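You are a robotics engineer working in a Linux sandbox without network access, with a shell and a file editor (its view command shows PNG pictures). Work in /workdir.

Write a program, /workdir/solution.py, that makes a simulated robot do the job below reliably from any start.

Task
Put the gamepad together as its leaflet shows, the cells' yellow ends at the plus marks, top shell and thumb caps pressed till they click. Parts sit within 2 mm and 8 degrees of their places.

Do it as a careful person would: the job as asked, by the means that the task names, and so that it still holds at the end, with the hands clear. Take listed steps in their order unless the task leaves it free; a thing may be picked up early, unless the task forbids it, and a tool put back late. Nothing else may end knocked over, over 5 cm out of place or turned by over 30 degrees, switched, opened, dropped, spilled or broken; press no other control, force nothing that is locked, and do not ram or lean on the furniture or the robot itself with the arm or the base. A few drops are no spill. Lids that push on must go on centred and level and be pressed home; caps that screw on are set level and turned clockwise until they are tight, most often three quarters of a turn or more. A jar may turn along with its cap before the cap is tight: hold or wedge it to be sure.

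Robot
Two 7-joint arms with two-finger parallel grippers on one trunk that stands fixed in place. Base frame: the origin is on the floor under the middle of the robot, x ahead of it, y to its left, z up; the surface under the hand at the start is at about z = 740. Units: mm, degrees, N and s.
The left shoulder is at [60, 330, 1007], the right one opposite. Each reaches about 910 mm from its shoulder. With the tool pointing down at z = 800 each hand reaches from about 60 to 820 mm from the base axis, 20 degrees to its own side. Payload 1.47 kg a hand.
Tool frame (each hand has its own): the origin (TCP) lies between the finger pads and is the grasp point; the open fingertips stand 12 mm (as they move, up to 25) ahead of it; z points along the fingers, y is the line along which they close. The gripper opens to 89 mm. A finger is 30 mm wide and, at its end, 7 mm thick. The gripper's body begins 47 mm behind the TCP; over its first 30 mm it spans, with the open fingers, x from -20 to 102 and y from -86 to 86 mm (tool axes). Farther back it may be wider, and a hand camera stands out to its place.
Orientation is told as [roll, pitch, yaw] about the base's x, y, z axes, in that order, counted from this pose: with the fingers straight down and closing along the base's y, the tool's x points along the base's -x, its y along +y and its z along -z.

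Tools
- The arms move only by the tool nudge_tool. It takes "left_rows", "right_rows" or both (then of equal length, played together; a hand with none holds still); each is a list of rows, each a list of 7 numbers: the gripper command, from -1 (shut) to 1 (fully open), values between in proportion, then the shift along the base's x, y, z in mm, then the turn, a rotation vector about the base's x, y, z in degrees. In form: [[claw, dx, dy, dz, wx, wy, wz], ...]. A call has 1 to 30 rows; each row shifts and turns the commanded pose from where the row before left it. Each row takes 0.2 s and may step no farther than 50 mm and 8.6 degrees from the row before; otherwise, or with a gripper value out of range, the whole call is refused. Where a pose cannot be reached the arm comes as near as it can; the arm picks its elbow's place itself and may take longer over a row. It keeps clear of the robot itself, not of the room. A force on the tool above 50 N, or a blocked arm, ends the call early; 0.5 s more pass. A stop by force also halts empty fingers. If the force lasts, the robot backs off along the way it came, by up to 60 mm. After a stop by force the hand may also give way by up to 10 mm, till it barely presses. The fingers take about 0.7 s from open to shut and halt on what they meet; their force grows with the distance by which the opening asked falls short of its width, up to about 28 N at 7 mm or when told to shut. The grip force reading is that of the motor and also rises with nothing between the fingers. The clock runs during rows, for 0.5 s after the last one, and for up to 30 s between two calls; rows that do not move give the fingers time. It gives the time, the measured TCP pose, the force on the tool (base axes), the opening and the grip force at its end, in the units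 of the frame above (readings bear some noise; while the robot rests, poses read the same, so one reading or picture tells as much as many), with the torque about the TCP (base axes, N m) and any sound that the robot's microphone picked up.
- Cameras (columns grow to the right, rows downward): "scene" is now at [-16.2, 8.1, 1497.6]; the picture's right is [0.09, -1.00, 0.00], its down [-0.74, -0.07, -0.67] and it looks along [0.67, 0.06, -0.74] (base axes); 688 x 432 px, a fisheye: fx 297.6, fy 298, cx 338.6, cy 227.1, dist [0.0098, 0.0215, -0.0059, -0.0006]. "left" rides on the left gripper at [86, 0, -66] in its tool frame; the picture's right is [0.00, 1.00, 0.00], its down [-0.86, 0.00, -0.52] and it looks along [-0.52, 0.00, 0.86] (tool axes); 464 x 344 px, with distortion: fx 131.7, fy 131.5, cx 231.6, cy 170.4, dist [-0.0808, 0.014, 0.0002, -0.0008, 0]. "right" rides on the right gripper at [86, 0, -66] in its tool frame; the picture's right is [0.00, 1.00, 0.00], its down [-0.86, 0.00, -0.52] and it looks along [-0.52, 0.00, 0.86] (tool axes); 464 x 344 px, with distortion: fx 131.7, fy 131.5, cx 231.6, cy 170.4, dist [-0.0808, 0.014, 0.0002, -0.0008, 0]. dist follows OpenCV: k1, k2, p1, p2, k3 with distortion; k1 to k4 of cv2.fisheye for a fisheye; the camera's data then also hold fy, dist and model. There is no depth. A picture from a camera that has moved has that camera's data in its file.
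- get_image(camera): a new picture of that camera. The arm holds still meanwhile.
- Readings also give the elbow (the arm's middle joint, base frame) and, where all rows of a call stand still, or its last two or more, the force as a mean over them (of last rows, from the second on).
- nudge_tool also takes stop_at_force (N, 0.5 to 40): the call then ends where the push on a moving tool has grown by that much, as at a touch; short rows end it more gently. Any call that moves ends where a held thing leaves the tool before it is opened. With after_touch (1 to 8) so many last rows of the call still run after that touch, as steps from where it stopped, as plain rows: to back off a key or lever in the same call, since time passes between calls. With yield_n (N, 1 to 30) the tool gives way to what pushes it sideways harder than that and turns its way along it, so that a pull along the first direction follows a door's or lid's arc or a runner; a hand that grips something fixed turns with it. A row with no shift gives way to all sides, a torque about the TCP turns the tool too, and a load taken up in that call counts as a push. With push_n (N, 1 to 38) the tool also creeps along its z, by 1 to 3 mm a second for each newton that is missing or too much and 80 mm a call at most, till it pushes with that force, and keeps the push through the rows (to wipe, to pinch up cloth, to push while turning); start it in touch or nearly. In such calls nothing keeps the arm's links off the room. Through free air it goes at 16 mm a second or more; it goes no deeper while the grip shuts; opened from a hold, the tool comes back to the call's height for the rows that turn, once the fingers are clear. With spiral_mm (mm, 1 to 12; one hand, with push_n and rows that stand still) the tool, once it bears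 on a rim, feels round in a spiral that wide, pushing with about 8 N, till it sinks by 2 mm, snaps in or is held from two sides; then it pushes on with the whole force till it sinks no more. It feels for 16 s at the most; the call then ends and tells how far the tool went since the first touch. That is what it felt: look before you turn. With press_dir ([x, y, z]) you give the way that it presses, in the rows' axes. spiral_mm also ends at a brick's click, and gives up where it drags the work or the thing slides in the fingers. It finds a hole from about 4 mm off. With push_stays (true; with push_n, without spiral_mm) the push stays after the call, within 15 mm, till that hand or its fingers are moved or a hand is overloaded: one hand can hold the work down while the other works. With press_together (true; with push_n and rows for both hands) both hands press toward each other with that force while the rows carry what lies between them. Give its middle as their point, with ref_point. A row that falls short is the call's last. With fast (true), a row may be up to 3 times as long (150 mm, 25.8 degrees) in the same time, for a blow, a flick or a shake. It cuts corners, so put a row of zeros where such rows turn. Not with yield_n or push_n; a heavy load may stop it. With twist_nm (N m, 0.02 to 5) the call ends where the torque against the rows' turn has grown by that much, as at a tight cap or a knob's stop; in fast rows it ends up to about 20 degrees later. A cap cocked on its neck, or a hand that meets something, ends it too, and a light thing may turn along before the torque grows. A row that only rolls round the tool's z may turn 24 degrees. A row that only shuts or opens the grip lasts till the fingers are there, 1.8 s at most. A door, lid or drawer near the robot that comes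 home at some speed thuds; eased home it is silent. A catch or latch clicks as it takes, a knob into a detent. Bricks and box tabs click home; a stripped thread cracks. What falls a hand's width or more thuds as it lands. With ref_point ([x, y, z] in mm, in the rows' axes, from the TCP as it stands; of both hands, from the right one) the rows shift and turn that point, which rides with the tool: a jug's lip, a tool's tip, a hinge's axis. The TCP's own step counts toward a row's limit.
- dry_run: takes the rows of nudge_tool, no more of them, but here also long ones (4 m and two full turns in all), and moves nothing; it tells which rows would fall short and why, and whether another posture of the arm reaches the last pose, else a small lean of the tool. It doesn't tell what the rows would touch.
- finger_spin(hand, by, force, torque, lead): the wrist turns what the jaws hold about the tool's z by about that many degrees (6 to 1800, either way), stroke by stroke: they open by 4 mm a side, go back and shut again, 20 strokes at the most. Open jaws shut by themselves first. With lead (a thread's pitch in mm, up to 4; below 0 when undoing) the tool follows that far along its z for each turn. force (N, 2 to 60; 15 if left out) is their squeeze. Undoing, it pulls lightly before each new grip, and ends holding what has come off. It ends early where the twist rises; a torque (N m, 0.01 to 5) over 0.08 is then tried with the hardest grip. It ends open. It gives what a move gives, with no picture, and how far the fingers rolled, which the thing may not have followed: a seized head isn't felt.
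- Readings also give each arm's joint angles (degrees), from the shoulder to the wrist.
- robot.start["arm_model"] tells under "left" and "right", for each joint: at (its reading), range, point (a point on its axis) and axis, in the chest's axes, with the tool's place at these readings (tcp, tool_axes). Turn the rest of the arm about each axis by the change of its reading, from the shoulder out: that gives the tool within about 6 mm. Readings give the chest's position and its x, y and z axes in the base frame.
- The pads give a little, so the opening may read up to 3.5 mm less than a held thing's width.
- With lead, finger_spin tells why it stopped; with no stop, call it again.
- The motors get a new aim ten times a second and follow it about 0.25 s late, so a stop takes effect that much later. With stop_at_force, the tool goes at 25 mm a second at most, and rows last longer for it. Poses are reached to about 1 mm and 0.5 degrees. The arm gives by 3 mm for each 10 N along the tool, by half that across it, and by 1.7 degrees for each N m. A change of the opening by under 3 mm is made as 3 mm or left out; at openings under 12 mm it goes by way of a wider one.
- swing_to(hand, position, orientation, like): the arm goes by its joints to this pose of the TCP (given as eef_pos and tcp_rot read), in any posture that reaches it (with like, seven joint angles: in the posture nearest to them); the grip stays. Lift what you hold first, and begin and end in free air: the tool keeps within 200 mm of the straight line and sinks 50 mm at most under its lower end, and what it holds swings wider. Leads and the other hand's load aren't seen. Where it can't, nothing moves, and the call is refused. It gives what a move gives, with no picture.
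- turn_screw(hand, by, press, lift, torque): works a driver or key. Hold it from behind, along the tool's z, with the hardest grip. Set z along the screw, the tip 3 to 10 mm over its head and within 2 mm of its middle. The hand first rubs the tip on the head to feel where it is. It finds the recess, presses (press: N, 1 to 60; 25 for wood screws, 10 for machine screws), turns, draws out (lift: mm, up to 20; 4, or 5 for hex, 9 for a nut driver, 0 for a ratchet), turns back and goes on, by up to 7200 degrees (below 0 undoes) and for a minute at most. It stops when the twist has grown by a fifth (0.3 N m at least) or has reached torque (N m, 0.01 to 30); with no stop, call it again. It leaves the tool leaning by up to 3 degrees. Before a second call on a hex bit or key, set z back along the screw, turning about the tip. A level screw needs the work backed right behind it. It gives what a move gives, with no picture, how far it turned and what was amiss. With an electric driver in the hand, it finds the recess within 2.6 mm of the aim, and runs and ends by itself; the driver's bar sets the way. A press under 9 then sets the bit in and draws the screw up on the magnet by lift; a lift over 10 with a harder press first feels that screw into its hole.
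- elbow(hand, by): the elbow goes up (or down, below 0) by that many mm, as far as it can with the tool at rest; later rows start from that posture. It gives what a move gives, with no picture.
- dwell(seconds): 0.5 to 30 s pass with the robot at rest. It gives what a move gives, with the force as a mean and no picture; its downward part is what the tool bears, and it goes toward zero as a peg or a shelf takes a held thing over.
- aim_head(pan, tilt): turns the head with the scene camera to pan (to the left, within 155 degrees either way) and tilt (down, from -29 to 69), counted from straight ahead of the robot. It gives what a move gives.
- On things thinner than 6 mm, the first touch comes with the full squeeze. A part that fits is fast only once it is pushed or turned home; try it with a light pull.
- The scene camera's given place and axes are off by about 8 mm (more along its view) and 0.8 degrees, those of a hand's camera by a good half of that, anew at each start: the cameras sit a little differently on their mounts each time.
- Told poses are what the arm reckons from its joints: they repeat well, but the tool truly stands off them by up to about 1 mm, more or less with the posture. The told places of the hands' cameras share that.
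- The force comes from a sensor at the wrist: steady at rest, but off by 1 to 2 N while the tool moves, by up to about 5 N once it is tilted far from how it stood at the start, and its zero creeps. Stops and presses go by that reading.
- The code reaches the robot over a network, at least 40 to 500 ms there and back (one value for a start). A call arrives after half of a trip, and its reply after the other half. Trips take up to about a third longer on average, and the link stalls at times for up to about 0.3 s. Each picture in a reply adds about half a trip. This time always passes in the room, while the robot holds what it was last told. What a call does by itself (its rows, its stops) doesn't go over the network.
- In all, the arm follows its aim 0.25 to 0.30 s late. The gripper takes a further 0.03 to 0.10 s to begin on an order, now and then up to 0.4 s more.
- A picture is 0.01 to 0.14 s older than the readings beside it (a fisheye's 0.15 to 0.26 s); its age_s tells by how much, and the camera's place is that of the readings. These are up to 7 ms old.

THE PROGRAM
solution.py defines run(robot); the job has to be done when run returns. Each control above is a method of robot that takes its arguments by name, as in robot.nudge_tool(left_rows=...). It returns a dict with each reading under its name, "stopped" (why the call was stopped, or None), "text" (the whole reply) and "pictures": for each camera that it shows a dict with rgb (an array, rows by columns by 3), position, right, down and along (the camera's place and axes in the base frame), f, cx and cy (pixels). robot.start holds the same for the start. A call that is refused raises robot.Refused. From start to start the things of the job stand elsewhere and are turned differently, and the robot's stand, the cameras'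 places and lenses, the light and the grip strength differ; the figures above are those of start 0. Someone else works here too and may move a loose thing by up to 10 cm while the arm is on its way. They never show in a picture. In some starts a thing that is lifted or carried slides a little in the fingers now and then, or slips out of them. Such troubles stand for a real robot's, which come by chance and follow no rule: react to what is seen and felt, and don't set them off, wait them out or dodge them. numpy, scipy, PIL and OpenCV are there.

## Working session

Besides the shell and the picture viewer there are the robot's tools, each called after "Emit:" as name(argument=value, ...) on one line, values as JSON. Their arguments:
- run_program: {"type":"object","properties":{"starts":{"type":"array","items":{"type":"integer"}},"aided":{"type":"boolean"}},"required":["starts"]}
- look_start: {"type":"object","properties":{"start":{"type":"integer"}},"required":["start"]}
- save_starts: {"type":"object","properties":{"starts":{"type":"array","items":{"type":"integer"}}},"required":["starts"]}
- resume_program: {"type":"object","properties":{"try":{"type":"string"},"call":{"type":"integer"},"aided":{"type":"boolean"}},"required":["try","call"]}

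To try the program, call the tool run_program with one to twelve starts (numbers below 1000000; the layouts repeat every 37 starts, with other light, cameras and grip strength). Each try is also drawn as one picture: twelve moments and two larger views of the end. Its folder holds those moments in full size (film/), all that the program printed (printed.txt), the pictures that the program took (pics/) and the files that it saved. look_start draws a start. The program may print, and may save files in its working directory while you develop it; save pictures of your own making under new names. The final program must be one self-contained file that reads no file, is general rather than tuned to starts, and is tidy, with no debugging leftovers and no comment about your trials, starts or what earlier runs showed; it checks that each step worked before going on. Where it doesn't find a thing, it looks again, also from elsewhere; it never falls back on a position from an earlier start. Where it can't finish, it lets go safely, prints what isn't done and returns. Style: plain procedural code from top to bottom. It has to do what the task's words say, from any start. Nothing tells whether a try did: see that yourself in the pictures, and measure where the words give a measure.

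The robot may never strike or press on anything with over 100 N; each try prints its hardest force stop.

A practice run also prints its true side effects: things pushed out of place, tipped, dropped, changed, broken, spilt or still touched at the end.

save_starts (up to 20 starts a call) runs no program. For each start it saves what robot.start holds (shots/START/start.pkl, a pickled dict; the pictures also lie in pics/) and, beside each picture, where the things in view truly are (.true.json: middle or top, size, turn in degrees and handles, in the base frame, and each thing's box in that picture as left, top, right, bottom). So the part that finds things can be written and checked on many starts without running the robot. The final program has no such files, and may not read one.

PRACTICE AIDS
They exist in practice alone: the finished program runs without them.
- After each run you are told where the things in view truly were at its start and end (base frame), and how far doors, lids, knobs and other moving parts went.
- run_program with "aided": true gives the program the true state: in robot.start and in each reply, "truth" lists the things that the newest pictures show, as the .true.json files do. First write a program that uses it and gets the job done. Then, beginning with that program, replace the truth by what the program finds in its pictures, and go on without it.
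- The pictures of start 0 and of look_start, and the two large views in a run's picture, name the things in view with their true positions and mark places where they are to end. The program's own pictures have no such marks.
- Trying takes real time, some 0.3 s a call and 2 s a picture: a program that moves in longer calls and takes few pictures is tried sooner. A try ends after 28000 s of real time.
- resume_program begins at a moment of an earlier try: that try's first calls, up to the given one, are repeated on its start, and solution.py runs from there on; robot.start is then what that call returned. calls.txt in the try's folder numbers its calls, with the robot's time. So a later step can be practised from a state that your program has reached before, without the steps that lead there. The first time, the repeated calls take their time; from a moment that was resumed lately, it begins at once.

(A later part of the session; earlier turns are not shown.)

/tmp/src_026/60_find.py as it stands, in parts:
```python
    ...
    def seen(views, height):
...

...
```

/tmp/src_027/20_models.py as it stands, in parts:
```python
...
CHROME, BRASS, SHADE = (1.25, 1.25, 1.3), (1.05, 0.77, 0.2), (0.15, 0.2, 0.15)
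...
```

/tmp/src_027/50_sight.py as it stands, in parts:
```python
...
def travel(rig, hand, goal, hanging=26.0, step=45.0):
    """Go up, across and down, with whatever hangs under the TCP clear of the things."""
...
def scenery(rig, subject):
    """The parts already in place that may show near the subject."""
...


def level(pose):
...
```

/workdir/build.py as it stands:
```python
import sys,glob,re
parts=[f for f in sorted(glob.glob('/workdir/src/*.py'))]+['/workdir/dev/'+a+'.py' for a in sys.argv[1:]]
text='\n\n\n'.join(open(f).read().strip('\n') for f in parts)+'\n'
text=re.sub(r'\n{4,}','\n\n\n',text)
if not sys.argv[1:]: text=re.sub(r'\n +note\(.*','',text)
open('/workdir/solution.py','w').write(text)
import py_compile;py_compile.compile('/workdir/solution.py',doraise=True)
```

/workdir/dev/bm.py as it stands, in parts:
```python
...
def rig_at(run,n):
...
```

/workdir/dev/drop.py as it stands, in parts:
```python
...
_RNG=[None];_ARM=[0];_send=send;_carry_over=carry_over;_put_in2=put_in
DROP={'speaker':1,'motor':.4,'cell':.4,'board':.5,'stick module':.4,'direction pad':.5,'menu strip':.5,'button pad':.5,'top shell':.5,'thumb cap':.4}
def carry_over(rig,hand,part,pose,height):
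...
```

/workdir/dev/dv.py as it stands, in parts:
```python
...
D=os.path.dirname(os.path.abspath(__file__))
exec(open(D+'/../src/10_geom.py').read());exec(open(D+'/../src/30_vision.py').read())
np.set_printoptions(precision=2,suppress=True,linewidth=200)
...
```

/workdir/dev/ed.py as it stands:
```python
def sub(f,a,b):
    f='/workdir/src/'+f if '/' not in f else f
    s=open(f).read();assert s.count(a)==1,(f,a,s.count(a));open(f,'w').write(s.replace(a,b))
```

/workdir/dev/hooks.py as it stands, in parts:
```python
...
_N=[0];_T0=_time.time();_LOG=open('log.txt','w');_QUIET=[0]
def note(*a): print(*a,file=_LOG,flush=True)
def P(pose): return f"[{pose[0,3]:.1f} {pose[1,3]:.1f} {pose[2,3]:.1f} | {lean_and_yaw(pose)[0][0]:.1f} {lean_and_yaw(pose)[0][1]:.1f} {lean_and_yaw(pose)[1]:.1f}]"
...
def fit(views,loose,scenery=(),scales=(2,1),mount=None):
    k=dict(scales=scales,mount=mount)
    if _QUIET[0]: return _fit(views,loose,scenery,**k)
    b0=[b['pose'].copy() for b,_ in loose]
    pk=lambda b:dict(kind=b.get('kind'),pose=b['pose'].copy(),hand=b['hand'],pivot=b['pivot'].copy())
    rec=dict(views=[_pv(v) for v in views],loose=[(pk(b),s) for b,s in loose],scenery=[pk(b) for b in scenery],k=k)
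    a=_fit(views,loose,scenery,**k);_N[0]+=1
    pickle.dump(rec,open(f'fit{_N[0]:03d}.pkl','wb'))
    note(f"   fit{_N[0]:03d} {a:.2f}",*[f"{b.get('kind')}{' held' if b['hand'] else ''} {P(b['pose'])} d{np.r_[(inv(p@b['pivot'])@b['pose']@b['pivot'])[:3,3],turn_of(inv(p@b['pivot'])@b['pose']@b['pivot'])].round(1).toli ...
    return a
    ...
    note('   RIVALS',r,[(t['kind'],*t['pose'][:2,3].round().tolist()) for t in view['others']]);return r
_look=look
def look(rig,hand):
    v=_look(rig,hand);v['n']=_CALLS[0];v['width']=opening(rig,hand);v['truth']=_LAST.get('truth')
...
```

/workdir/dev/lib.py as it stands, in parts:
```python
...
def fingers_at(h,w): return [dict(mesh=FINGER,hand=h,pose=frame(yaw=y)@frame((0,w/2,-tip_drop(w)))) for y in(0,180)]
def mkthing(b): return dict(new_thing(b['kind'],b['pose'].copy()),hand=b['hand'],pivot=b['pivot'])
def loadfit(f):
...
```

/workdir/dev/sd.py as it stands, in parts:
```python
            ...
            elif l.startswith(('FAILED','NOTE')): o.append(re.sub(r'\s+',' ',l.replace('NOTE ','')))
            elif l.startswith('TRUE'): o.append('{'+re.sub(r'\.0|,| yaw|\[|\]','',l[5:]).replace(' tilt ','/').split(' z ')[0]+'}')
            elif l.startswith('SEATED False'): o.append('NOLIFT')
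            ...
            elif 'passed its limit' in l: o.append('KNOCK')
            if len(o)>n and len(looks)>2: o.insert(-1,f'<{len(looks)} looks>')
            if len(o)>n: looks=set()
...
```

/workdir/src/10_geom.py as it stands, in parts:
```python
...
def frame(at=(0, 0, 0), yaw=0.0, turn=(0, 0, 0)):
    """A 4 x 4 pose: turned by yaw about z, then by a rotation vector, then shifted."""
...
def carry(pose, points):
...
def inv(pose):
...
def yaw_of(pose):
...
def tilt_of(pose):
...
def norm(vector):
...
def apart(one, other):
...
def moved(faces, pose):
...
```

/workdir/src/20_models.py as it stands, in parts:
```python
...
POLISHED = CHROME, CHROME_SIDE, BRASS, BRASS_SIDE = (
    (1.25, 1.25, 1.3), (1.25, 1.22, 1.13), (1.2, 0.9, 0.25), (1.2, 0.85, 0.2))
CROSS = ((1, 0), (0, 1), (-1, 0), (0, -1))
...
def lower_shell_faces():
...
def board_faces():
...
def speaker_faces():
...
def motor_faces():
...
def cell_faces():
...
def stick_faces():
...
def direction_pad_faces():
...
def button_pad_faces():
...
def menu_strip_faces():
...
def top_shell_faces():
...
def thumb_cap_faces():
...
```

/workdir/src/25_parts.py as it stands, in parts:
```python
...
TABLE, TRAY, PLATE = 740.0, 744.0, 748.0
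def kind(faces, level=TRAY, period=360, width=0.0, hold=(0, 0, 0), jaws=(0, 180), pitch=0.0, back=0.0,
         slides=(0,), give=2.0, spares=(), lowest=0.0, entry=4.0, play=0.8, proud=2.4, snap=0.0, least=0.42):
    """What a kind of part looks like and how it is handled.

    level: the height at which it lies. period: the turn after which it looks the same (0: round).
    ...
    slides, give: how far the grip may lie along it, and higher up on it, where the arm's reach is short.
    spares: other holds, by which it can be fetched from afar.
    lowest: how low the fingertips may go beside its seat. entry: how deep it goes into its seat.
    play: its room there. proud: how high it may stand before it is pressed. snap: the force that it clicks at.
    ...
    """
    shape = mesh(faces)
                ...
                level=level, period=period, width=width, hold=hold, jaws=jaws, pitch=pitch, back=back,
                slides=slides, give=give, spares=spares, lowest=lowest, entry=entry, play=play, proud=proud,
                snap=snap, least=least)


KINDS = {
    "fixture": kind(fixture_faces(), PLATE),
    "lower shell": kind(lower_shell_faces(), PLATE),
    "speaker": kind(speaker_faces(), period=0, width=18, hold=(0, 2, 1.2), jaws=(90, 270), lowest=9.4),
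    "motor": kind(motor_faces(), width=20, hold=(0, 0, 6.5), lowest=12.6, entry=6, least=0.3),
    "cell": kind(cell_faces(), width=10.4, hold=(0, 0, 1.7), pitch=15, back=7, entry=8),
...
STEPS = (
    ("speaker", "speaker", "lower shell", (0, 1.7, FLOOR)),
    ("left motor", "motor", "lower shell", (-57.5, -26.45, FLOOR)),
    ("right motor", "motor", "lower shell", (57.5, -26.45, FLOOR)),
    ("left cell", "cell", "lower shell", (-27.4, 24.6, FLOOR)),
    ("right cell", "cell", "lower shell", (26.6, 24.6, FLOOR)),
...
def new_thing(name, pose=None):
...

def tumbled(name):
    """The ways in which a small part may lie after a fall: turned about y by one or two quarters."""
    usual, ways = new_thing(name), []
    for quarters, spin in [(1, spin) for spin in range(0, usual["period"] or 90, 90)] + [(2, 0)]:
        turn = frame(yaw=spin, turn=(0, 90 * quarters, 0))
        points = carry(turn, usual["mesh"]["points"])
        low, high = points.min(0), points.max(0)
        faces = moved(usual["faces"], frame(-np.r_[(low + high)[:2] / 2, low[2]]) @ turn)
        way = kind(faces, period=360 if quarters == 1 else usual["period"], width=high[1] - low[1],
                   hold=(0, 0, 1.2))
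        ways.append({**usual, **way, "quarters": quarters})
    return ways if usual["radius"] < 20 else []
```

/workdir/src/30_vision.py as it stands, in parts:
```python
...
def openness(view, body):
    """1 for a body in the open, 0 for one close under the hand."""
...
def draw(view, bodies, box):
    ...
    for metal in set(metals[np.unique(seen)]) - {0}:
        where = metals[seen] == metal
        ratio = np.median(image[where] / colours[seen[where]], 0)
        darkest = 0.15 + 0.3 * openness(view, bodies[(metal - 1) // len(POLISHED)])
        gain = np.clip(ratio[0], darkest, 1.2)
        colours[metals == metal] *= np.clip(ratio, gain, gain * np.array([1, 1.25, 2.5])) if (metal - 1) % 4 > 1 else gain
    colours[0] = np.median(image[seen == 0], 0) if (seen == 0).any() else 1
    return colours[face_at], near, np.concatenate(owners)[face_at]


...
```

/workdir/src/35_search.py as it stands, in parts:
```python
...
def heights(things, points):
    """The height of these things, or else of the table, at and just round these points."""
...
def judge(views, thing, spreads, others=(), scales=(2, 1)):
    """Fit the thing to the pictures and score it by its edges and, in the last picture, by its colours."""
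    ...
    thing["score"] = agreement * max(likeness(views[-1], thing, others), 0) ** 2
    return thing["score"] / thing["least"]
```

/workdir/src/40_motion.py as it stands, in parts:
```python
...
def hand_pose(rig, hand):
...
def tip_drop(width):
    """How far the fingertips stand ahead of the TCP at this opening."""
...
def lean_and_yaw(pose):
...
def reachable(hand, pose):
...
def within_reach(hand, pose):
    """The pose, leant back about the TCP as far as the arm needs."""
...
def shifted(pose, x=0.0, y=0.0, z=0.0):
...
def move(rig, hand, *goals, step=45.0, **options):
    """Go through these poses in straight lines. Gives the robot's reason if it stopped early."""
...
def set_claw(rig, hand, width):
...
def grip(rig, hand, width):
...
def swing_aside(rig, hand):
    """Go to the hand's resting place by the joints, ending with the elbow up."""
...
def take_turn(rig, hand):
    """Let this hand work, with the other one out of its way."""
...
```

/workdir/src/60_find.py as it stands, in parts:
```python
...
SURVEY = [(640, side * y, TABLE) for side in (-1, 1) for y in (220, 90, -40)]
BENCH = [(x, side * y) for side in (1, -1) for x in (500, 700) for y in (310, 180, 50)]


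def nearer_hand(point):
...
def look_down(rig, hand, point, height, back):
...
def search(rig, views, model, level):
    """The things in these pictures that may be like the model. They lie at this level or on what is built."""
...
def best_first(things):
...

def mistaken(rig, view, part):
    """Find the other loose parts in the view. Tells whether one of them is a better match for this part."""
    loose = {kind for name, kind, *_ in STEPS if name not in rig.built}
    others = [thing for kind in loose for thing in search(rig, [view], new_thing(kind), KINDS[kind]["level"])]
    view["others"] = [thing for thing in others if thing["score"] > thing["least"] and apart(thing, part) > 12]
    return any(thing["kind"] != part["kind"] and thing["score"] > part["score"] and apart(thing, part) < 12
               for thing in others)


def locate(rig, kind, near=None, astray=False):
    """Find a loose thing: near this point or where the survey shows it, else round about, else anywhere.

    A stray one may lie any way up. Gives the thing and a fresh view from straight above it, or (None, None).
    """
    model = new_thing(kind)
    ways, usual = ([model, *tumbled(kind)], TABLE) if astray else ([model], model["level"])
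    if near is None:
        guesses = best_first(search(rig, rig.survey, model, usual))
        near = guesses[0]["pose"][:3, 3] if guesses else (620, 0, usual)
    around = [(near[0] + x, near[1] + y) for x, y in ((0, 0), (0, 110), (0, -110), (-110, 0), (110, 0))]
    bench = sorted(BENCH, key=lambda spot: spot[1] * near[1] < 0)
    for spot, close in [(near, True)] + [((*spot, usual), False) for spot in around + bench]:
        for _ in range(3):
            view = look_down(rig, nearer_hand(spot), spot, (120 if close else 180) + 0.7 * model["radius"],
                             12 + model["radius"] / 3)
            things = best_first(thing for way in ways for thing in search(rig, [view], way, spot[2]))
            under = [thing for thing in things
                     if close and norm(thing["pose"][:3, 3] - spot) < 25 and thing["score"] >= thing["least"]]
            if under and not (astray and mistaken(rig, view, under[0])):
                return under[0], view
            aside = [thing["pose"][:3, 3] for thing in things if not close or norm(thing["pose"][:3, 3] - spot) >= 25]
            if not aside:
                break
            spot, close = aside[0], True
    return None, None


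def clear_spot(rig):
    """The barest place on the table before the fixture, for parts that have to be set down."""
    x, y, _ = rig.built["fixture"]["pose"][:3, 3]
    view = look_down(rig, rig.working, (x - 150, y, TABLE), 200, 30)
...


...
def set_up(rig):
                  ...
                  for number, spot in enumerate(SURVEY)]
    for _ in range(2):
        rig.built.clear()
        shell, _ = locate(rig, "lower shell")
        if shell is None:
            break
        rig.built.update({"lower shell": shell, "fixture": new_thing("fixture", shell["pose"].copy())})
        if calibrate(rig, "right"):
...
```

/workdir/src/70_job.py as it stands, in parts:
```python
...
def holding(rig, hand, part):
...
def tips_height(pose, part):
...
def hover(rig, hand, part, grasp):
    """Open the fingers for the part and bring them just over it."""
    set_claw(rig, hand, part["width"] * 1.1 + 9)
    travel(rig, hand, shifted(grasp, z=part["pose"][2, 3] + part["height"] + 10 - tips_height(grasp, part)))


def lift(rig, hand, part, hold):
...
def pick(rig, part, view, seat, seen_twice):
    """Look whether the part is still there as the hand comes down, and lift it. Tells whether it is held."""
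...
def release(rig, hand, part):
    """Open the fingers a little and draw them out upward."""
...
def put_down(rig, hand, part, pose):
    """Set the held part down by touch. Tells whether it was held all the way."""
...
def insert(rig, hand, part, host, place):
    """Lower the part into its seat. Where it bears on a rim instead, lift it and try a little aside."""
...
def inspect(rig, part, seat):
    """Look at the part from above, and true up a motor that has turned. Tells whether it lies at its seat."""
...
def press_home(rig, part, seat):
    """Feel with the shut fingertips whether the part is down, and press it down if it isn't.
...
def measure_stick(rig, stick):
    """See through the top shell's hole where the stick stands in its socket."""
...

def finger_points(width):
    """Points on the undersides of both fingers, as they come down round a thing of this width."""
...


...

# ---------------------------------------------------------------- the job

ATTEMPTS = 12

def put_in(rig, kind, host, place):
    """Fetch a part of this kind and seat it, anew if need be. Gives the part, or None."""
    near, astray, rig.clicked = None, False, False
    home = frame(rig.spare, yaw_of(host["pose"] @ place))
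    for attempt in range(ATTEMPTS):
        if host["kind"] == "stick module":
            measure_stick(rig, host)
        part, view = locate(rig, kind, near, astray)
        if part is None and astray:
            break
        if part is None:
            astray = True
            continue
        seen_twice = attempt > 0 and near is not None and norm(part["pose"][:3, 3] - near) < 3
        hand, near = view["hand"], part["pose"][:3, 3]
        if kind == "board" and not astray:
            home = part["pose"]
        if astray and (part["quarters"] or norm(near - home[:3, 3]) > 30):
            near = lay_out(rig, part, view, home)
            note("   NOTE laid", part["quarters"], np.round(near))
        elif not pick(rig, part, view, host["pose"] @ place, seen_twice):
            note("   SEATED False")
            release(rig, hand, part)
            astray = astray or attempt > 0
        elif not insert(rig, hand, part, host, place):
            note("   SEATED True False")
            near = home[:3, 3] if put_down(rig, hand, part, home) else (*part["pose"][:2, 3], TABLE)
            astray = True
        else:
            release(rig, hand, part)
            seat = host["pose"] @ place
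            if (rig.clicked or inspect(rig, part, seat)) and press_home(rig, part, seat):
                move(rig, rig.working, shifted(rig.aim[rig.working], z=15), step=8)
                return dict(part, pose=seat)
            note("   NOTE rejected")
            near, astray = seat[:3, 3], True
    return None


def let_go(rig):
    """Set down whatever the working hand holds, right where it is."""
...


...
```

```bash
cd /workdir && grep -h "SEARCH lower shell" runs/02[5678]*/log.txt | awk '{print $NF}' | tr '\n' ' '; python3 - <<'E'
import sys;sys.path.insert(0,'/workdir/dev')
from ed import sub
# ---- parts
sub('25_parts.py','''         slides=(0,), give=2.0, spares=(), lowest=0.0, entry=4.0, play=0.8, proud=2.4, snap=0.0, least=0.42):''',
'''         slides=(0,), give=2.0, spares=(), falls=0, lowest=0.0, entry=4.0, play=0.8, proud=2.4, snap=0.0, least=0.42):''')
sub('25_parts.py','''    spares: other holds, by which it can be fetched from afar.
''','''    spares: other points by which it can be fetched. falls: by how many quarter turns it may fall over.
''')
sub('25_parts.py','''slides=slides, give=give, spares=spares, lowest=lowest, entry=entry, play=play, proud=proud,
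                snap=snap, least=least)''','''slides=slides, give=give, spares=spares, falls=falls, lowest=lowest, entry=entry, play=play,
                proud=proud, snap=snap, least=least)''')
s=open('src/25_parts.py').read()
a=s.index('    "speaker": kind(');b=s.index('}\nFINGER')
s=s[:a]+'''    "speaker": kind(speaker_faces(), period=0, width=18, hold=(0, 2, 1.2), jaws=(90, 270), falls=2, lowest=9.4),
    "motor": kind(motor_faces(), width=20, hold=(0, 0, 6.5), falls=1, lowest=12.6, entry=6, least=0.38),
    "cell": kind(cell_faces(), width=10.4, hold=(0, 0, 1.7), pitch=15, back=7, entry=8),
    "board": kind(board_faces(), 752, width=49.5, hold=(0, 0, -3.5), slides=(0, -10, 10, -19, 19), give=3,
                  spares=[(-35, 0), (35, 0)], lowest=12.6, entry=5.6, least=0.13),
    "stick module": kind(stick_faces(), width=18, hold=(0, 0.6, 5.5), falls=1, least=0.36),
    "direction pad": kind(direction_pad_faces(), period=90, width=22.5, hold=(0, 0, 7), falls=2),
    "menu strip": kind(menu_strip_faces(), period=180, width=6, hold=(0, 0, 7), falls=1),
    "button pad": kind(button_pad_faces(), width=20, hold=(0, 0, 8), jaws=(45, 135, 225, 315), falls=2, least=0.36),
    "top shell": kind(top_shell_faces(), TABLE, width=59, hold=(0, 15, 7), slides=(0, -10, 10), give=10,
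                      spares=[(-58, -28), (58, -28)], entry=26, proud=3.8, snap=22),
    "thumb cap": kind(thumb_cap_faces(), period=0, width=18, hold=(0, 0, 7), falls=2, entry=7.5, play=0.45,
                      proud=4, snap=18),
'''+s[b:]
a=s.index('def tumbled')
s=s[:a]+'''def tumbled(name):
    """The ways in which a part may lie after a fall: turned about y by one or two quarters."""
    usual, ways = new_thing(name), []
    for quarters, spin in [(1, spin) for spin in range(0, usual["period"] or 90, 90)] + [(2, 0)]:
        if quarters <= usual["falls"]:
            turn = frame(yaw=spin, turn=(0, 90 * quarters, 0))
            points = carry(turn, usual["mesh"]["points"])
            low, high = points.min(0), points.max(0)
            faces = moved(usual["faces"], frame(-np.r_[(low + high)[:2] / 2, low[2]]) @ turn)
            way = kind(faces, period=360 if quarters == 1 else usual["period"], least=usual["least"])
            ways.append({**usual, **way, "quarters": quarters})
    return ways
'''
open('src/25_parts.py','w').write(s)
# ---- vision
sub('30_vision.py','''        where = metals[seen] == metal
        ratio = np.median(image[where] / colours[seen[where]], 0)
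        darkest = 0.15 + 0.3 * openness(view, bodies[(metal - 1) // len(POLISHED)])
        gain = np.clip(ratio[0], darkest, 1.2)
        colours[metals == metal] *= np.clip(ratio, gain, gain * np.array([1, 1.25, 2.5])) if (metal - 1) % 4 > 1 else gain
''','''        number, finish = divmod(metal - 1, len(POLISHED))
        where = metals[seen] == metal
        ratio = np.median(image[where] / colours[seen[where]], 0)
        gain = np.clip(ratio[0], 0.15 + 0.3 * openness(view, bodies[number]), 1.2)
        palest = (1, 1.25, 2.5) if POLISHED[finish] in (BRASS, BRASS_SIDE) else 1
        colours[metals == metal] *= np.clip(ratio, gain, gain * np.array(palest))
''')
sub('35_search.py','''    return thing["score"] / thing["least"]
''','''    return trust(thing)


def trust(thing):
    """1 for a thing that is barely recognised."""
    return thing["score"] / thing["least"]
''')
# ---- find
s=open('src/60_find.py').read()
a=s.index('def mistaken');b=s.index('def clear_spot')
s=s[:a]+'''def mistaken(rig, view, part):
    """Find the other loose parts in the view. Tells whether one of them is a better match for this part."""
    loose = {kind for name, kind, *_ in STEPS if name not in rig.built}
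    others = [thing for kind in loose for thing in search(rig, [view], new_thing(kind), KINDS[kind]["level"])]
    view["others"] = [thing for thing in others if trust(thing) > 1 and apart(thing, part) > 12]
    return any(thing["kind"] != part["kind"] and thing["score"] > part["score"] and apart(thing, part) < 12
               for thing in others)


def confirm(rig, view, guesses):
    """Tell a stray part's height and slant with a second view. Gives the guess that fits best, or None."""
    eye = (view["tool"] @ view["camera"]["mount"])[:3, 3]
    views = [look_down(rig, view["hand"], eye - (55, 0, 0), 0, 0), view]
    for thing in guesses:
        judge(views, thing, (5, 5, 6, 12, 12, 8), scenery(rig, thing), (4, 2, 1) if thing["radius"] > 40 else (2, 1))
    best = best_first(guesses)[0]
    return best if trust(best) > 1 and not mistaken(rig, view, best) else None


def sweeps(near):
    """Leads for a wide search: round this point, then over the whole bench, its own side first."""
    around = [(SURE, (near[0] + x, near[1] + y, TABLE), False) for x, y in np.multiply(((0, 0), *CROSS), 110)]
    return around + [(1.1 + 0.01 * (y * near[1] > 0), (x, y, TABLE), False) for x, y in BENCH]


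def locate(rig, kind, near=None, astray=False):
    """Find a loose thing, near this point or where the survey shows it. A stray one may lie anywhere, any way up.

    Leads, each (promise, point, whether to look closely), are followed best first till a match is sure.
    Gives the thing and a view from straight above it, or (None, None).
    """
    model, checked, best, enough = new_thing(kind), [], (None, None), 0
    ways = [model, *tumbled(kind)] if astray else [model]
    leads = [(np.inf, near, True)] if near is not None else [
        (trust(thing), thing["pose"][:3, 3], True) for thing in best_first(search(rig, rig.survey, model, model["level"]))]
    if astray:
        leads += sweeps(leads[0][1] if leads else (620, 0))
    while leads and enough < min(SURE, max(lead[0] for lead in leads)) and len(checked) < 25:
        _, spot, close = leads.pop(np.argmax([lead[0] for lead in leads]))
        if close and any(norm(np.subtract(spot, old)[:2]) < 15 for old in checked):
            continue
        view = look_down(rig, nearer_hand(spot), spot, (120 if close else 180) + 0.7 * model["radius"],
                         12 + model["radius"] / 3)
        things = best_first(thing for way in ways
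                            for thing in search(rig, [view], way, TABLE if astray else model["level"]))
        leads += [(trust(thing), thing["pose"][:3, 3], True) for thing in things]
        under = [thing for thing in things if close and apart(thing, dict(pose=frame(spot))) < 25]
        checked += [spot] * close + [thing["pose"][:3, 3].copy() for thing in under[:1]]
        match = confirm(rig, view, under[:4]) if under and astray else under[0] if under else None
        if match and trust(match) > max(enough, 1 if astray else SURE):
            best, enough = (match, view), trust(match)
    return best


'''+s[b:]
s=s.replace('''BENCH = [(x, side * y) for side in (1, -1) for x in (500, 700) for y in (310, 180, 50)]
''','''BENCH = [(x, side * y) for side in (1, -1) for x in (500, 700) for y in (310, 180, 50)]
SURE = 1.3
''')
s=s.replace('''    for _ in range(2):
        rig.built.clear()
        shell, _ = locate(rig, "lower shell")
        if shell is None:
            break
''','''    for widely in (False, True, True):
        rig.built.clear()
        shell, _ = locate(rig, "lower shell", astray=widely)
        if shell is None:
            continue
        shell["pose"] = frame((*shell["pose"][:2, 3], PLATE), yaw_of(shell["pose"]))
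''')
open('src/60_find.py','w').write(s)
E
```

```text
1.56 0.94 1.27 0.87 1.85 0.87 1.77 0.91 1.68 0.87 1.6 0.83 none none 1.71 0.94 0.75 none 1.75 0.98 1.48 0.87 none none 1.74 0.95 none none 1.77 0.88 2.04 0.81 1.29 0.91 2.06 0.84 1.49 0.94 1.57 0.92 1.67 0.96 none 1.95 0.99 1.63 0.97 none 1.69 0.84 1.59 0.83 none none 2.41 0.8 none none 2.13 0.82 2.02 1.58 1.99 1.18 1.63 1.62 1.46 1.63 1.72 1.66 1.65 1.71 1.52 1.65 1.42 1.66 1.55 1.72 1.69 1.72 1.51 1.66 1.61 1.69 1.48 1.52 1.67 1.73 1.71 1.69 1.56 1.67 
```

```bash
cd /workdir && python3 - <<'E'
import sys;sys.path.insert(0,'/workdir/dev')
from ed import sub
sub('25_parts.py','"lower shell": kind(lower_shell_faces(), PLATE),','"lower shell": kind(lower_shell_faces(), PLATE, least=0.32),')
sub('60_find.py','new_thing(kind), [], (None, None), 0\n','new_thing(kind), [], (None, None), 0 if astray else 1\n')
sub('70_job.py','''    """Open the fingers for the part and bring them just over it."""
    set_claw(rig, hand, part["width"] * 1.1 + 9)
    travel(rig, hand, shifted(grasp, z=part["pose"][2, 3] + part["height"] + 10 - tips_height(grasp, part)))
''','''    """Open the fingers for the part and bring them just over it."""
    take_turn(rig, hand)
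    set_claw(rig, hand, part["width"] * 1.1 + 9)
    travel(rig, hand, shifted(grasp, z=part["pose"][2, 3] + part["height"] + 10 - tips_height(grasp, part)))
''')
s=open('src/70_job.py').read()
a=s.index('def finger_points');b=s.index('# ---------------------------------------------------------------- the job')
s=s[:a]+'''def lies_ready(part):
    """Tells whether the part stands upright on the table or on its usual rest. If so, its pose is set to that."""
    points, middle = part["mesh"]["points"], carry(part["pose"], (0, 0, part["height"] / 2))
    rest = min((TABLE, part["level"]), key=lambda z: abs(z + part["height"] / 2 - middle[2]))
    pose = frame((*middle[:2], rest), lean_and_yaw(part["pose"])[1])
    if part["quarters"] or np.abs(carry(pose, points) - carry(part["pose"], points))[:, 2].max() > 3:
        return False
    part["pose"] = pose
    return True


def hand_points(width):
    """Points on the underside of the hand, from between its fingertips, as it comes down round a thing this wide."""
    rows = [(x, width / 2 + y, 0) for x in np.linspace(-15, 15, 13) for y in np.linspace(1, width / 20 + 12, 6)]
    rows += [(x, width * 0.55 + y, 10) for x in np.linspace(-9, 9, 8) for y in (14, 16.5, 19)]
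    rows += [(-102, 30, 65), (-20, 86, 65), (20, 86, 65)]
    return np.array([(x, side * y, z) for x, y, z in rows for side in (-1, 1)])


def pinch(points, tips, above=0.5):
    """How pads with their tips at this pose meet these points: middle, width and faults (shallow or skew)."""
    x, y, z = carry(inv(tips), points).T
    between = (abs(x) < 13) & (abs(y) < 42) & (z > above)
    if between.sum() < 2:
        return 0.0, 0.0, np.inf
    spots, y = np.c_[x, z][between], y[between]
    sides = spots[y < y.min() + 0.8], spots[y > y.max() - 0.8]
    low, high = np.maximum(*(side.min(0) for side in sides)), np.minimum(*(side.max(0) for side in sides))
    faults = max(9 - high[1], 0) + np.maximum(low - high, 0).sum() + 0.2 * abs(low[0] + high[0]) / 2
    return (y.min() + y.max()) / 2, np.ptp(y), faults


def plan_fetch(rig, part, view, home, tried):
    """The surest pinch on a stray part that is clear of what lies round it and unlike those tried.

    Gives the hand's pose, the part's width there and the width that the open fingers have to pass, or None.
    """
    hand, middle, options = view["hand"], part["pose"][:3, 3], []
    points = carry(part["pose"], part["mesh"]["points"])
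    ground = heights([*rig.built.values(), *view["others"]], np.dstack([*np.mgrid[-200:201, -200:201], np.zeros((401, 401))]) + middle)
    ground += np.where(ground > TABLE, 0.8, -0.8)
    for base, spot, up, yaw, pitch, back in product(
            (level(part["pose"]), part["pose"]), (part["hold"][:2], *part["spares"]), (-3.5, -0.8, 3, 7),
            range(0, 360, 15), (0, 15, 30), (0, -6, 6, -11, 11)):
        tips = base @ frame((*spot, up), yaw) @ frame((back, 0, 0), turn=(0, pitch, 0))
        aside, widest, _ = pinch(points, tips, -99)
        tips = tips @ frame((0, aside, 0))
        under = carry(tips, hand_points(widest))
        at = np.clip(np.round(under[:, :2] - middle[:2]), -200, 200).astype(int) + 200
        tips = shifted(tips, z=max((ground[at[:, 0], at[:, 1]] - under[:, 2]).max(), 0))
        aside, width, faults = pinch(points, tips)
        grasp = tips @ frame((0, aside, tip_drop(width)))
        repeats = sum(norm((grasp - old)[:3, 3]) < 10 and abs(grasp[:3, 1] @ old[:3, 1]) > 0.9 for old in tried)
        if widest < 72 and faults < 12:
            options.append((faults + 0.15 * abs(tips[2, 3] - middle[2]) + pitch / 20 + 4 * repeats,
                            grasp, width, widest + 2 * abs(aside)))
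    for _, grasp, *widths in sorted(options, key=lambda option: option[0]):
        if all(reachable(hand, pose) for pose in (grasp, shifted(grasp, z=25), home @ inv(part["pose"]) @ grasp)):
            return grasp, *widths
    return None


def tip_up(rig, part, spot):
    """Turn a part on the table back by quarters: grip it with the hand leant far over, and set it down."""
    hand, size = "right", np.ptp(part["mesh"]["points"], axis=0)
    part["width"] = size[1]
    take_turn(rig, hand)
    for _ in range(part["quarters"]):
        grasp = spot @ frame((-3, 0, 1), turn=(0, 62, 0)) @ frame((-15, 0, tip_drop(size[1])))
        turned = spot @ frame((0, 0, size[0] / 2), turn=(0, -84, 0)) @ frame((0, 0, -size[2] / 2)) @ inv(spot) @ grasp
        set_claw(rig, hand, size[1] + 14)
        travel(rig, hand, shifted(grasp, z=size[2] + 8))
        move(rig, hand, grasp, step=3, stop_at_force=4)
        if grip(rig, hand, 0) > 3:
            move(rig, hand, shifted(grasp, z=16), shifted(turned, z=16), step=10)
            move(rig, hand, shifted(turned, z=-4), step=1.2, stop_at_force=3)
        release(rig, hand, part)
        size = size[::-1]
    swing_aside(rig, hand)


def lay_out(rig, part, view, home, tried):
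    """Fetch a stray part and stand it upright at this clear place. Gives the point at which to look for it."""
    hand, lying = view["hand"], part["pose"][:3, 3]
    if part["quarters"]:
        home = frame(home[:3, 3], -90)
    plan = plan_fetch(rig, part, view, home, tried)
    if plan is None:
        return lying
    grasp, width, widest = plan
    note("   NOTE fetch", P(grasp), round(width), round(widest))
    tried.append(grasp)
    take_turn(rig, hand)
    set_claw(rig, hand, widest * 1.1 + 9)
    travel(rig, hand, within_reach(hand, grasp @ frame((0, 0, part["height"] + 14))))
    move(rig, hand, grasp, step=3, stop_at_force=4)
    part["width"] = grip(rig, hand, 0)
    if not 3 < part["width"] < widest + 4:
        release(rig, hand, part)
        return lying
    part["pose"], part["hand"] = inv(hand_pose(rig, hand)) @ part["pose"], hand
    move(rig, hand, shifted(rig.aim[hand], z=15), step=6)
    if not put_down(rig, hand, part, home):
        return (*part["pose"][:2, 3], TABLE)
    if part["quarters"]:
        tip_up(rig, part, home)
    return home[:3, 3]


'''+s[b:]
a=s.index('def put_in');b=s.index('def let_go')
s=s[:a]+'''def put_in(rig, kind, host, place):
    """Fetch a part of this kind and seat it, anew if need be. Gives the part, or None."""
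    near, astray, failed, tried, rig.clicked = None, False, False, [], False
    home = frame(rig.spare, yaw_of(host["pose"] @ place))
    for _ in range(ATTEMPTS):
        if host["kind"] == "stick module":
            measure_stick(rig, host)
        part, view = locate(rig, kind, near, astray)
        if part is None and astray:
            break
        if part is None:
            astray = True
            continue
        unmoved = near is not None and apart(part, dict(pose=frame(near))) < 4
        hand, near = view["hand"], part["pose"][:3, 3]
        if kind == "board" and not astray:
            home = part["pose"]
        if astray and (failed and unmoved or not lies_ready(part)):
            near, failed = lay_out(rig, part, view, home, tried), False
            note("   NOTE laid", part["quarters"], np.round(near))
        elif not pick(rig, part, view, host["pose"] @ place, unmoved):
            note("   SEATED False")
            release(rig, hand, part)
            astray, failed = astray or failed, True
        elif not insert(rig, hand, part, host, place) and holding(rig, hand, part):
            note("   SEATED True False")
            near = home[:3, 3] if put_down(rig, hand, part, home) else (*part["pose"][:2, 3], TABLE)
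            astray, failed = True, False
        else:
            release(rig, hand, part)
            near, seat = part["pose"][:3, 3], host["pose"] @ place
            if (rig.clicked or inspect(rig, part, seat)) and press_home(rig, part, seat):
                move(rig, rig.working, shifted(rig.aim[rig.working], z=15), step=8)
                return dict(part, pose=seat)
            note("   NOTE rejected")
            astray, failed = True, False
    return None


'''+s[b:]
open('src/70_job.py','w').write(s)
E
python3 build.py hooks drop; grep -n "rig.clicked" src/*.py
```

```text
src/40_motion.py:17:            rig.clicked = (rig.clicked or "snap" in line or "click" in line) and "pop" not in line
src/70_job.py:208:        if rig.clicked if part["snap"] else hand_pose(rig, hand)[2, 3] - spot[2, 3] < 1.4:
src/70_job.py:216:    return rig.clicked and bool(part["snap"])
src/70_job.py:345:    near, astray, failed, tried, rig.clicked = None, False, False, [], False
src/70_job.py:374:            if (rig.clicked or inspect(rig, part, seat)) and press_home(rig, part, seat):
```

```bash
cd /workdir && python3 - <<'E'
import sys;sys.path.insert(0,'/workdir/dev')
from ed import sub
sub('70_job.py','''            near, seat = part["pose"][:3, 3], host["pose"] @ place
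''','''            near, seat = (*part["pose"][:2, 3], TABLE), host["pose"] @ place
''')
sub('/workdir/dev/hooks.py','''pk=lambda b:dict(kind=b.get('kind'),''','''pk=lambda b:dict(kind=b.get('kind'),way=b.get('way'),''')
sub('/workdir/dev/hooks.py','''_look=look
''','''_tumbled=tumbled
def tumbled(name): return [dict(w,way=i) for i,w in enumerate(_tumbled(name))]
_confirm=confirm
def confirm(rig,view,guesses):
    n0=_N[0]+1;r=_confirm(rig,view,guesses);g=best_first(guesses)
    note('   CONFIRM',f'f{n0+[id(x) for x in guesses].index(id(g[0]))}','ok' if r else 'no',f"q{g[0]['quarters']}",*carry(g[0]['pose'],(0,0,g[0]['height']/2)).round().astype(int),f"{lean_and_yaw(g[0]['pose'])[1]:.0f}/{tilt_of(g[0]['pose']):.0f}",*[f"{trust(x):.1f}"+'q%d'%x['quarters']*(x['quarters']!=g[0]['quarters']) for x in g[:3]]);return r
_look=look
''')
sub('/workdir/dev/lib.py','''def mkthing(b): return dict(new_thing(b['kind'],b['pose'].copy()),hand=b['hand'],pivot=b['pivot'])''','''def mkthing(b): return dict(new_thing(b['kind']) if b.get('way') is None else tumbled(b['kind'])[b['way']],pose=b['pose'].copy(),hand=b['hand'],pivot=b['pivot'])''')
sub('/workdir/dev/sd.py','''            elif l.startswith('TRUE')''','''            elif l.startswith('CONFIRM'): o.append('<'+l[8:]+'>')
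            elif l.startswith('TRUE')''')
sub('/workdir/dev/sd.py',"[:700]","[:900]")
sub('/workdir/dev/sd.py',"o.insert(-1,f'<{len(looks)} looks>')","o.insert(-1,f'({len(looks)} looks)')")
E
python3 build.py hooks drop; cd dev; export OMP_NUM_THREADS=1 OPENBLAS_NUM_THREADS=1; cat > tf.py <<'E'
from bm import *
run='/workdir/runs/028_start9';rig,s=rig_at(run,520)
home=frame((432,-20,740),-90)
for kd,way,pose in [('speaker',None,frame((600,100,744),20)),('speaker',0,frame((600,100,744),20)),('menu strip',0,frame((652,-99,740),20)),('board',None,frame((460,150,740),-70)),('board',None,frame((740,162,752),-84,(27,0,0))),('top shell',None,frame((824,31,740),-88)),('top shell',None,frame((754,-29,740),-88)),('cell',None,frame((600,150,744),-75)),('stick module',None,frame((681,-81,740),-97)),('direction pad',None,frame((500,-181,740),-97)),('button pad',None,frame((500,-181,740),-97)),('thumb cap',0,frame((500,-181,740),-97)),('motor',1,frame((500,-181,740),-97))]:
    part=dict(new_thing(kd) if way is None else tumbled(kd)[way],pose=pose);t=time.time()
    r=plan_fetch(rig,part,dict(hand=nearer_hand(pose[:3,3]),others=[]),home,[])
    print(kd,way,r and (P(inv(pose)@r[0]@frame((0,0,-tip_drop(r[1])))),round(r[1],1),round(r[2],1)),round(time.time()-t,1))
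E
python3 tf.py
```

```text
speaker None ('[0.00 -0.00 -0.80 | 0.00 0.00 -0.00]', np.float64(17.8), np.float64(17.8)) 1.2
speaker 0 ('[0.00 -0.00 -0.80 | 0.00 0.00 90.00]', np.float64(9.5), np.float64(9.5)) 1.2
menu strip 0 ('[-0.00 -0.00 9.10 | 0.00 0.00 90.00]', np.float64(18.6), np.float64(18.6)) 1.2
board None ('[-26.02 0.00 -0.80 | 0.00 0.00 90.00]', np.float64(77.4), np.float64(77.4)) 3.8
board None ('[-9.46 -0.36 -5.67 | -2.82 -26.85 180.00]', np.float64(50.0), np.float64(50.0)) 3.8
top shell None ('[-58.74 -27.80 3.08 | 14.49 -3.88 -105.00]', np.float64(37.6), np.float64(37.6)) 4.2
top shell None ('[41.81 -23.66 -0.80 | 0.00 0.00 75.00]', np.float64(69.9), np.float64(69.9)) 4.1
cell None ('[0.35 0.00 -3.50 | 0.00 0.00 90.00]', np.float64(43.7), np.float64(43.7)) 1.3
stick module None ('[0.00 1.90 3.00 | 0.00 0.00 180.00]', np.float64(15.9), np.float64(24.7)) 1.2
direction pad None ('[0.03 -0.00 3.00 | 0.00 0.00 90.00]', np.float64(22.3), np.float64(25.8)) 1.2
button pad None ('[0.04 0.00 3.00 | 0.00 0.00 90.00]', np.float64(24.9), np.float64(27.0)) 1.2
thumb cap 0 ('[0.00 0.00 -0.80 | 0.00 0.00 90.00]', np.float64(14.6), np.float64(14.6)) 1.2
motor 1 ('[0.00 0.00 -0.80 | 0.00 0.00 90.00]', np.float64(20.2), np.float64(20.2)) 1.2
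```

```bash
cd /workdir && python3 - <<'E'
import sys;sys.path.insert(0,'/workdir/dev')
from ed import sub
sub('70_job.py','(abs(y) < 42)','(abs(y) < 85)')
sub('70_job.py','''(level(part["pose"]), part["pose"]), (part["hold"][:2], *part["spares"]), (-3.5, -0.8, 3, 7),
            range(0, 360, 15), (0, 15, 30), (0, -6, 6, -11, 11)):''','''(level(part["pose"]), part["pose"]), (part["hold"][:2], *part["spares"]),
            (min(part["hold"][2], -0.8), 4, 8), range(0, 360, 15), (0, 15, 30), (0, -6, 6, -11, 11)):''')
sub('70_job.py','+ pitch / 20 + 4 * repeats,','+ pitch / 20 + width / 30 + 4 * repeats,')
E
python3 build.py hooks drop; cd dev; export OMP_NUM_THREADS=1 OPENBLAS_NUM_THREADS=1; python3 tf.py
```

```text
speaker None ('[0.00 -0.00 -0.80 | 0.00 0.00 -0.00]', np.float64(17.8), np.float64(17.8)) 0.9
speaker 0 ('[0.00 -0.00 -0.80 | 0.00 0.00 90.00]', np.float64(9.5), np.float64(9.5)) 0.9
menu strip 0 ('[11.00 -0.00 -0.80 | 0.00 0.00 180.00]', np.float64(6.0), np.float64(6.0)) 0.9
board None ('[-0.00 -0.00 -0.80 | 0.00 0.00 180.00]', np.float64(49.8), np.float64(49.8)) 2.6
board None ('[-8.24 -0.49 -8.08 | -2.82 -26.85 180.00]', np.float64(50.0), np.float64(50.0)) 2.3
top shell None ('[-58.74 -27.80 3.08 | 14.49 -3.88 -105.00]', np.float64(37.6), np.float64(37.6)) 2.7
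top shell None ('[58.74 -27.80 -0.80 | 0.00 0.00 -75.00]', np.float64(37.6), np.float64(37.6)) 2.6
cell None ('[6.00 -0.00 -0.80 | -0.00 -15.00 180.00]', np.float64(10.3), np.float64(10.3)) 0.8
stick module None ('[0.00 1.90 4.00 | 0.00 0.00 0.00]', np.float64(15.9), np.float64(24.7)) 0.8
direction pad None ('[0.03 -0.00 4.00 | 0.00 0.00 90.00]', np.float64(22.3), np.float64(25.8)) 0.8
button pad None ('[0.02 -0.02 4.00 | 0.00 0.00 45.00]', np.float64(20.0), np.float64(38.1)) 0.8
thumb cap 0 ('[0.00 0.00 -0.80 | 0.00 0.00 90.00]', np.float64(14.6), np.float64(14.6)) 0.8
motor 1 ('[0.00 0.00 -0.80 | 0.00 0.00 90.00]', np.float64(20.2), np.float64(20.2)) 0.7
```

```bash
cd /workdir && python3 - <<'E'
import sys;sys.path.insert(0,'/workdir/dev')
from ed import sub
sub('70_job.py','''            options.append((faults + 0.15 * abs(tips[2, 3] - middle[2]) + pitch / 20 + width / 30 + 4 * repeats,
                            grasp, width, widest + 2 * abs(aside)))''','''            awkward = 0.15 * abs(tips[2, 3] - middle[2]) + (norm(spot) + width + 1.5 * pitch) / 30
            options.append((faults + awkward + 4 * repeats, grasp, width, widest + 2 * abs(aside)))''')
E
sed -i "s/^DROP={'speaker':1,/DROP={'speaker':.5,/" dev/drop.py; python3 build.py hooks drop; cp -r src /tmp/src_029
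```

```text
(no output)
```

Emit:
run_program(starts=[62,8,11,12], aided=true)

```text
start 62: the program ran to its end; ended at 680 s after 270 calls; force stops 0; side effects: none; picture: runs/029_start62/film.png
truly, at the start (base frame, mm): rumble motor middle [694.0, 120.0, 754.0], turned -95.0 degrees; battery cell middle [624.0, 100.0, 749.0], turned -95.0 degrees; rumble motor middle [690.0, 68.0, 754.0], turned -95.0 degrees; battery cell middle [584.0, 103.0, 749.0], turned -95.0 degrees; speaker middle [658.0, 97.0, 749.0], turned -95.0 degrees; gamepad board middle [783.0, 55.0, 755.0], turned -99.0 degrees; plug-in stick module middle [714.0, -266.0, 756.0], turned -89.0 degrees; plug-in stick module middle [715.0, -320.0, 756.0], turned -89.0 degrees; direction pad middle [592.0, -268.0, 754.0], turned -89.0 degrees; button pad middle [593.0, -322.0, 755.0], turned -89.0 degrees; menu key strip middle [653.0, -294.0, 754.0], turned -89.0 degrees; top shell middle [781.0, -111.0, 751.0], turned -91.0 degrees; red thumb cap middle [778.0, -265.0, 751.0], turned -89.0 degrees; red thumb cap middle [779.0, -317.0, 751.0], turned -89.0 degrees; green plug middle [591.0, -425.0, 746.0], turned -180.0 degrees; yellow plug middle [634.0, -425.0, 746.0], turned -180.0 degrees
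truly, at the end (base frame, mm): rumble motor middle [605.0, -63.0, 761.0], turned -87.0 degrees; battery cell middle [656.0, -148.0, 756.0], turned -90.0 degrees; rumble motor middle [604.0, -178.0, 761.0], turned -90.0 degrees; gamepad board middle [790.0, 55.0, 752.0], turned -91.0 degrees; plug-in stick module middle [714.0, -266.0, 756.0], turned -89.0 degrees; plug-in stick module middle [715.0, -320.0, 756.0], turned -89.0 degrees; direction pad middle [592.0, -268.0, 754.0], turned -89.0 degrees; button pad middle [593.0, -322.0, 755.0], turned -89.0 degrees; menu key strip middle [653.0, -294.0, 754.0], turned -89.0 degrees; top shell middle [779.0, -126.0, 751.0], turned -85.0 degrees; red thumb cap middle [778.0, -265.0, 751.0], turned -89.0 degrees; red thumb cap middle [779.0, -317.0, 751.0], turned -89.0 degrees; green plug middle [591.0, -425.0, 746.0], turned -180.0 degrees; yellow plug middle [634.0, -425.0, 746.0], turned -180.0 degrees; red plug middle [677.0, -425.0, 746.0], turned -180.0 degrees; keys tray middle [687.0, -293.0, 744.0], turned -89.0 degrees
Not put in: board, left stick, right stick, direction pad, menu strip, button pad, top shell, left cap, right cap

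start 8: the program ran to its end; ended at 1481 s after 751 calls; force stops 0; side effects: none; picture: runs/029_start8/film.png
truly, at the start (base frame, mm): rumble motor middle [609.0, 167.0, 754.0], turned -72.0 degrees; battery cell middle [552.0, 121.0, 749.0], turned -72.0 degrees; rumble motor middle [625.0, 118.0, 754.0], turned -72.0 degrees; battery cell middle [514.0, 109.0, 749.0], turned -72.0 degrees; speaker middle [584.0, 132.0, 749.0], turned -72.0 degrees; gamepad board middle [714.0, 109.0, 755.0], turned -87.0 degrees; plug-in stick module middle [623.0, -223.0, 756.0], turned -84.0 degrees; plug-in stick module middle [629.0, -277.0, 756.0], turned -84.0 degrees; direction pad middle [502.0, -237.0, 754.0], turned -84.0 degrees; button pad middle [508.0, -290.0, 755.0], turned -84.0 degrees; menu key strip middle [564.0, -257.0, 754.0], turned -84.0 degrees; top shell middle [676.0, -66.0, 751.0], turned -86.0 degrees; red thumb cap middle [687.0, -217.0, 751.0], turned -84.0 degrees; red thumb cap middle [692.0, -269.0, 751.0], turned -84.0 degrees; inner parts tray middle [563.0, 125.0, 744.0], turned -72.0 degrees; lower shell middle [530.0, -70.0, 758.0], turned -90.0 degrees
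truly, at the end (base frame, mm): rumble motor middle [505.0, -126.0, 761.0], turned -89.0 degrees; rumble motor middle [504.0, -11.0, 761.0], turned -89.0 degrees; gamepad board middle [547.0, -69.0, 766.0], turned -90.0 degrees; top shell middle [531.0, -69.0, 771.0], turned -90.0 degrees; green plug middle [491.0, -375.0, 746.0], turned -180.0 degrees; yellow plug middle [534.0, -375.0, 746.0], turned -180.0 degrees; red plug middle [577.0, -375.0, 746.0], turned -180.0 degrees; keys tray middle [598.0, -253.0, 744.0], turned -84.0 degrees; blue plug middle [620.0, -375.0, 746.0], turned -180.0 degrees; inner parts tray middle [563.0, 125.0, 744.0], turned -72.0 degrees; lower shell middle [531.0, -69.0, 758.0], turned -90.0 degrees; stick jig middle [738.0, -482.0, 785.0], turned -90.0 degrees; board rest middle [713.0, 109.0, 746.0], turned -87.0 degrees
The gamepad is together.

start 11: the program ran to its end; ended at 742 s after 328 calls; force stops 0; side effects: none; picture: runs/029_start11/film.png
truly, at the start (base frame, mm): rumble motor middle [638.0, 229.0, 754.0], turned -116.0 degrees; battery cell middle [566.0, 235.0, 749.0], turned -116.0 degrees; rumble motor middle [616.0, 182.0, 754.0], turned -116.0 degrees; battery cell middle [530.0, 252.0, 749.0], turned -116.0 degrees; speaker middle [597.0, 220.0, 749.0], turned -116.0 degrees; gamepad board middle [734.0, 232.0, 755.0], turned -103.0 degrees; plug-in stick module middle [662.0, -145.0, 756.0], turned -94.0 degrees; plug-in stick module middle [658.0, -199.0, 756.0], turned -94.0 degrees; direction pad middle [540.0, -137.0, 754.0], turned -94.0 degrees; button pad middle [537.0, -191.0, 755.0], turned -94.0 degrees; menu key strip middle [598.0, -168.0, 754.0], turned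 -94.0 degrees; top shell middle [712.0, 1.0, 751.0], turned -82.0 degrees; red thumb cap middle [726.0, -150.0, 751.0], turned -94.0 degrees; red thumb cap middle [722.0, -202.0, 751.0], turned -94.0 degrees; green plug middle [541.0, -275.0, 746.0], turned -180.0 degrees; inner parts tray middle [577.0, 230.0, 744.0], turned -116.0 degrees
truly, at the end (base frame, mm): rumble motor middle [554.0, 87.0, 761.0], turned -89.0 degrees; battery cell middle [605.0, 3.0, 756.0], turned -90.0 degrees; battery cell middle [606.0, 56.0, 756.0], turned -90.0 degrees; speaker middle [579.0, 191.0, 749.0], turned -122.0 degrees; gamepad board middle [694.0, 179.0, 753.0], turned -96.0 degrees; plug-in stick module middle [662.0, -145.0, 756.0], turned -94.0 degrees; plug-in stick module middle [658.0, -199.0, 756.0], turned -94.0 degrees; direction pad middle [540.0, -137.0, 754.0], turned -94.0 degrees; button pad middle [537.0, -191.0, 755.0], turned -94.0 degrees; menu key strip middle [598.0, -168.0, 754.0], turned -94.0 degrees; top shell middle [712.0, 1.0, 751.0], turned -82.0 degrees; red thumb cap middle [726.0, -150.0, 751.0], turned -94.0 degrees; red thumb cap middle [722.0, -202.0, 751.0], turned -94.0 degrees; green plug middle [541.0, -275.0, 746.0], turned -180.0 degrees; yellow plug middle [584.0, -275.0, 746.0], turned -180.0 degrees; inner parts tray middle [563.0, 224.0, 744.0], turned -117.0 degrees
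Not put in: board, left stick, right stick, direction pad, menu strip, button pad, top shell, left cap, right cap

start 12: the program ran to its end; ended at 2769 s after 1003 calls; force stops 0; side effects: none; picture: runs/029_start12/film.png
truly, at the start (base frame, mm): rumble motor middle [589.0, 228.0, 754.0], turned -92.0 degrees; battery cell middle [520.0, 204.0, 749.0], turned -92.0 degrees; rumble motor middle [587.0, 176.0, 754.0], turned -92.0 degrees; battery cell middle [480.0, 206.0, 749.0], turned -92.0 degrees; speaker middle [554.0, 203.0, 749.0], turned -92.0 degrees; gamepad board middle [708.0, 208.0, 755.0], turned -66.0 degrees; plug-in stick module middle [616.0, -190.0, 756.0], turned -92.0 degrees; plug-in stick module middle [615.0, -244.0, 756.0], turned -92.0 degrees; direction pad middle [494.0, -186.0, 754.0], turned -92.0 degrees; button pad middle [493.0, -240.0, 755.0], turned -92.0 degrees; menu key strip middle [553.0, -215.0, 754.0], turned -92.0 degrees; top shell middle [681.0, 8.0, 751.0], turned 163.0 degrees; red thumb cap middle [680.0, -193.0, 751.0], turned -92.0 degrees; red thumb cap middle [679.0, -245.0, 751.0], turned -92.0 degrees; inner parts tray middle [532.0, 204.0, 744.0], turned -92.0 degrees; green plug middle [491.0, -325.0, 746.0], turned -180.0 degrees
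truly, at the end (base frame, mm): rumble motor middle [583.0, 128.0, 748.0], turned 155.0 degrees; gamepad board middle [547.0, -20.0, 766.0], turned -90.0 degrees; plug-in stick module middle [536.0, -38.0, 776.0], turned -90.0 degrees; plug-in stick module middle [536.0, 0.0, 776.0], turned -90.0 degrees; direction pad middle [555.0, 30.0, 775.0], turned -91.0 degrees; button pad middle [555.0, -68.0, 775.0], turned -90.0 degrees; menu key strip middle [563.0, -19.0, 774.0], turned -90.0 degrees; top shell middle [531.0, -20.0, 771.0], turned -90.0 degrees; green plug middle [491.0, -325.0, 746.0], turned -180.0 degrees; yellow plug middle [534.0, -325.0, 746.0], turned -180.0 degrees; red plug middle [577.0, -325.0, 746.0], turned -180.0 degrees; inner parts tray middle [540.0, 205.0, 744.0], turned -91.0 degrees; blue plug middle [620.0, -325.0, 746.0], turned -180.0 degrees; keys tray middle [587.0, -217.0, 744.0], turned -92.0 degrees; stick jig middle [738.0, -432.0, 785.0], turned -90.0 degrees; board rest middle [707.0, 208.0, 746.0], turned -66.0 degrees
The gamepad is together.
```

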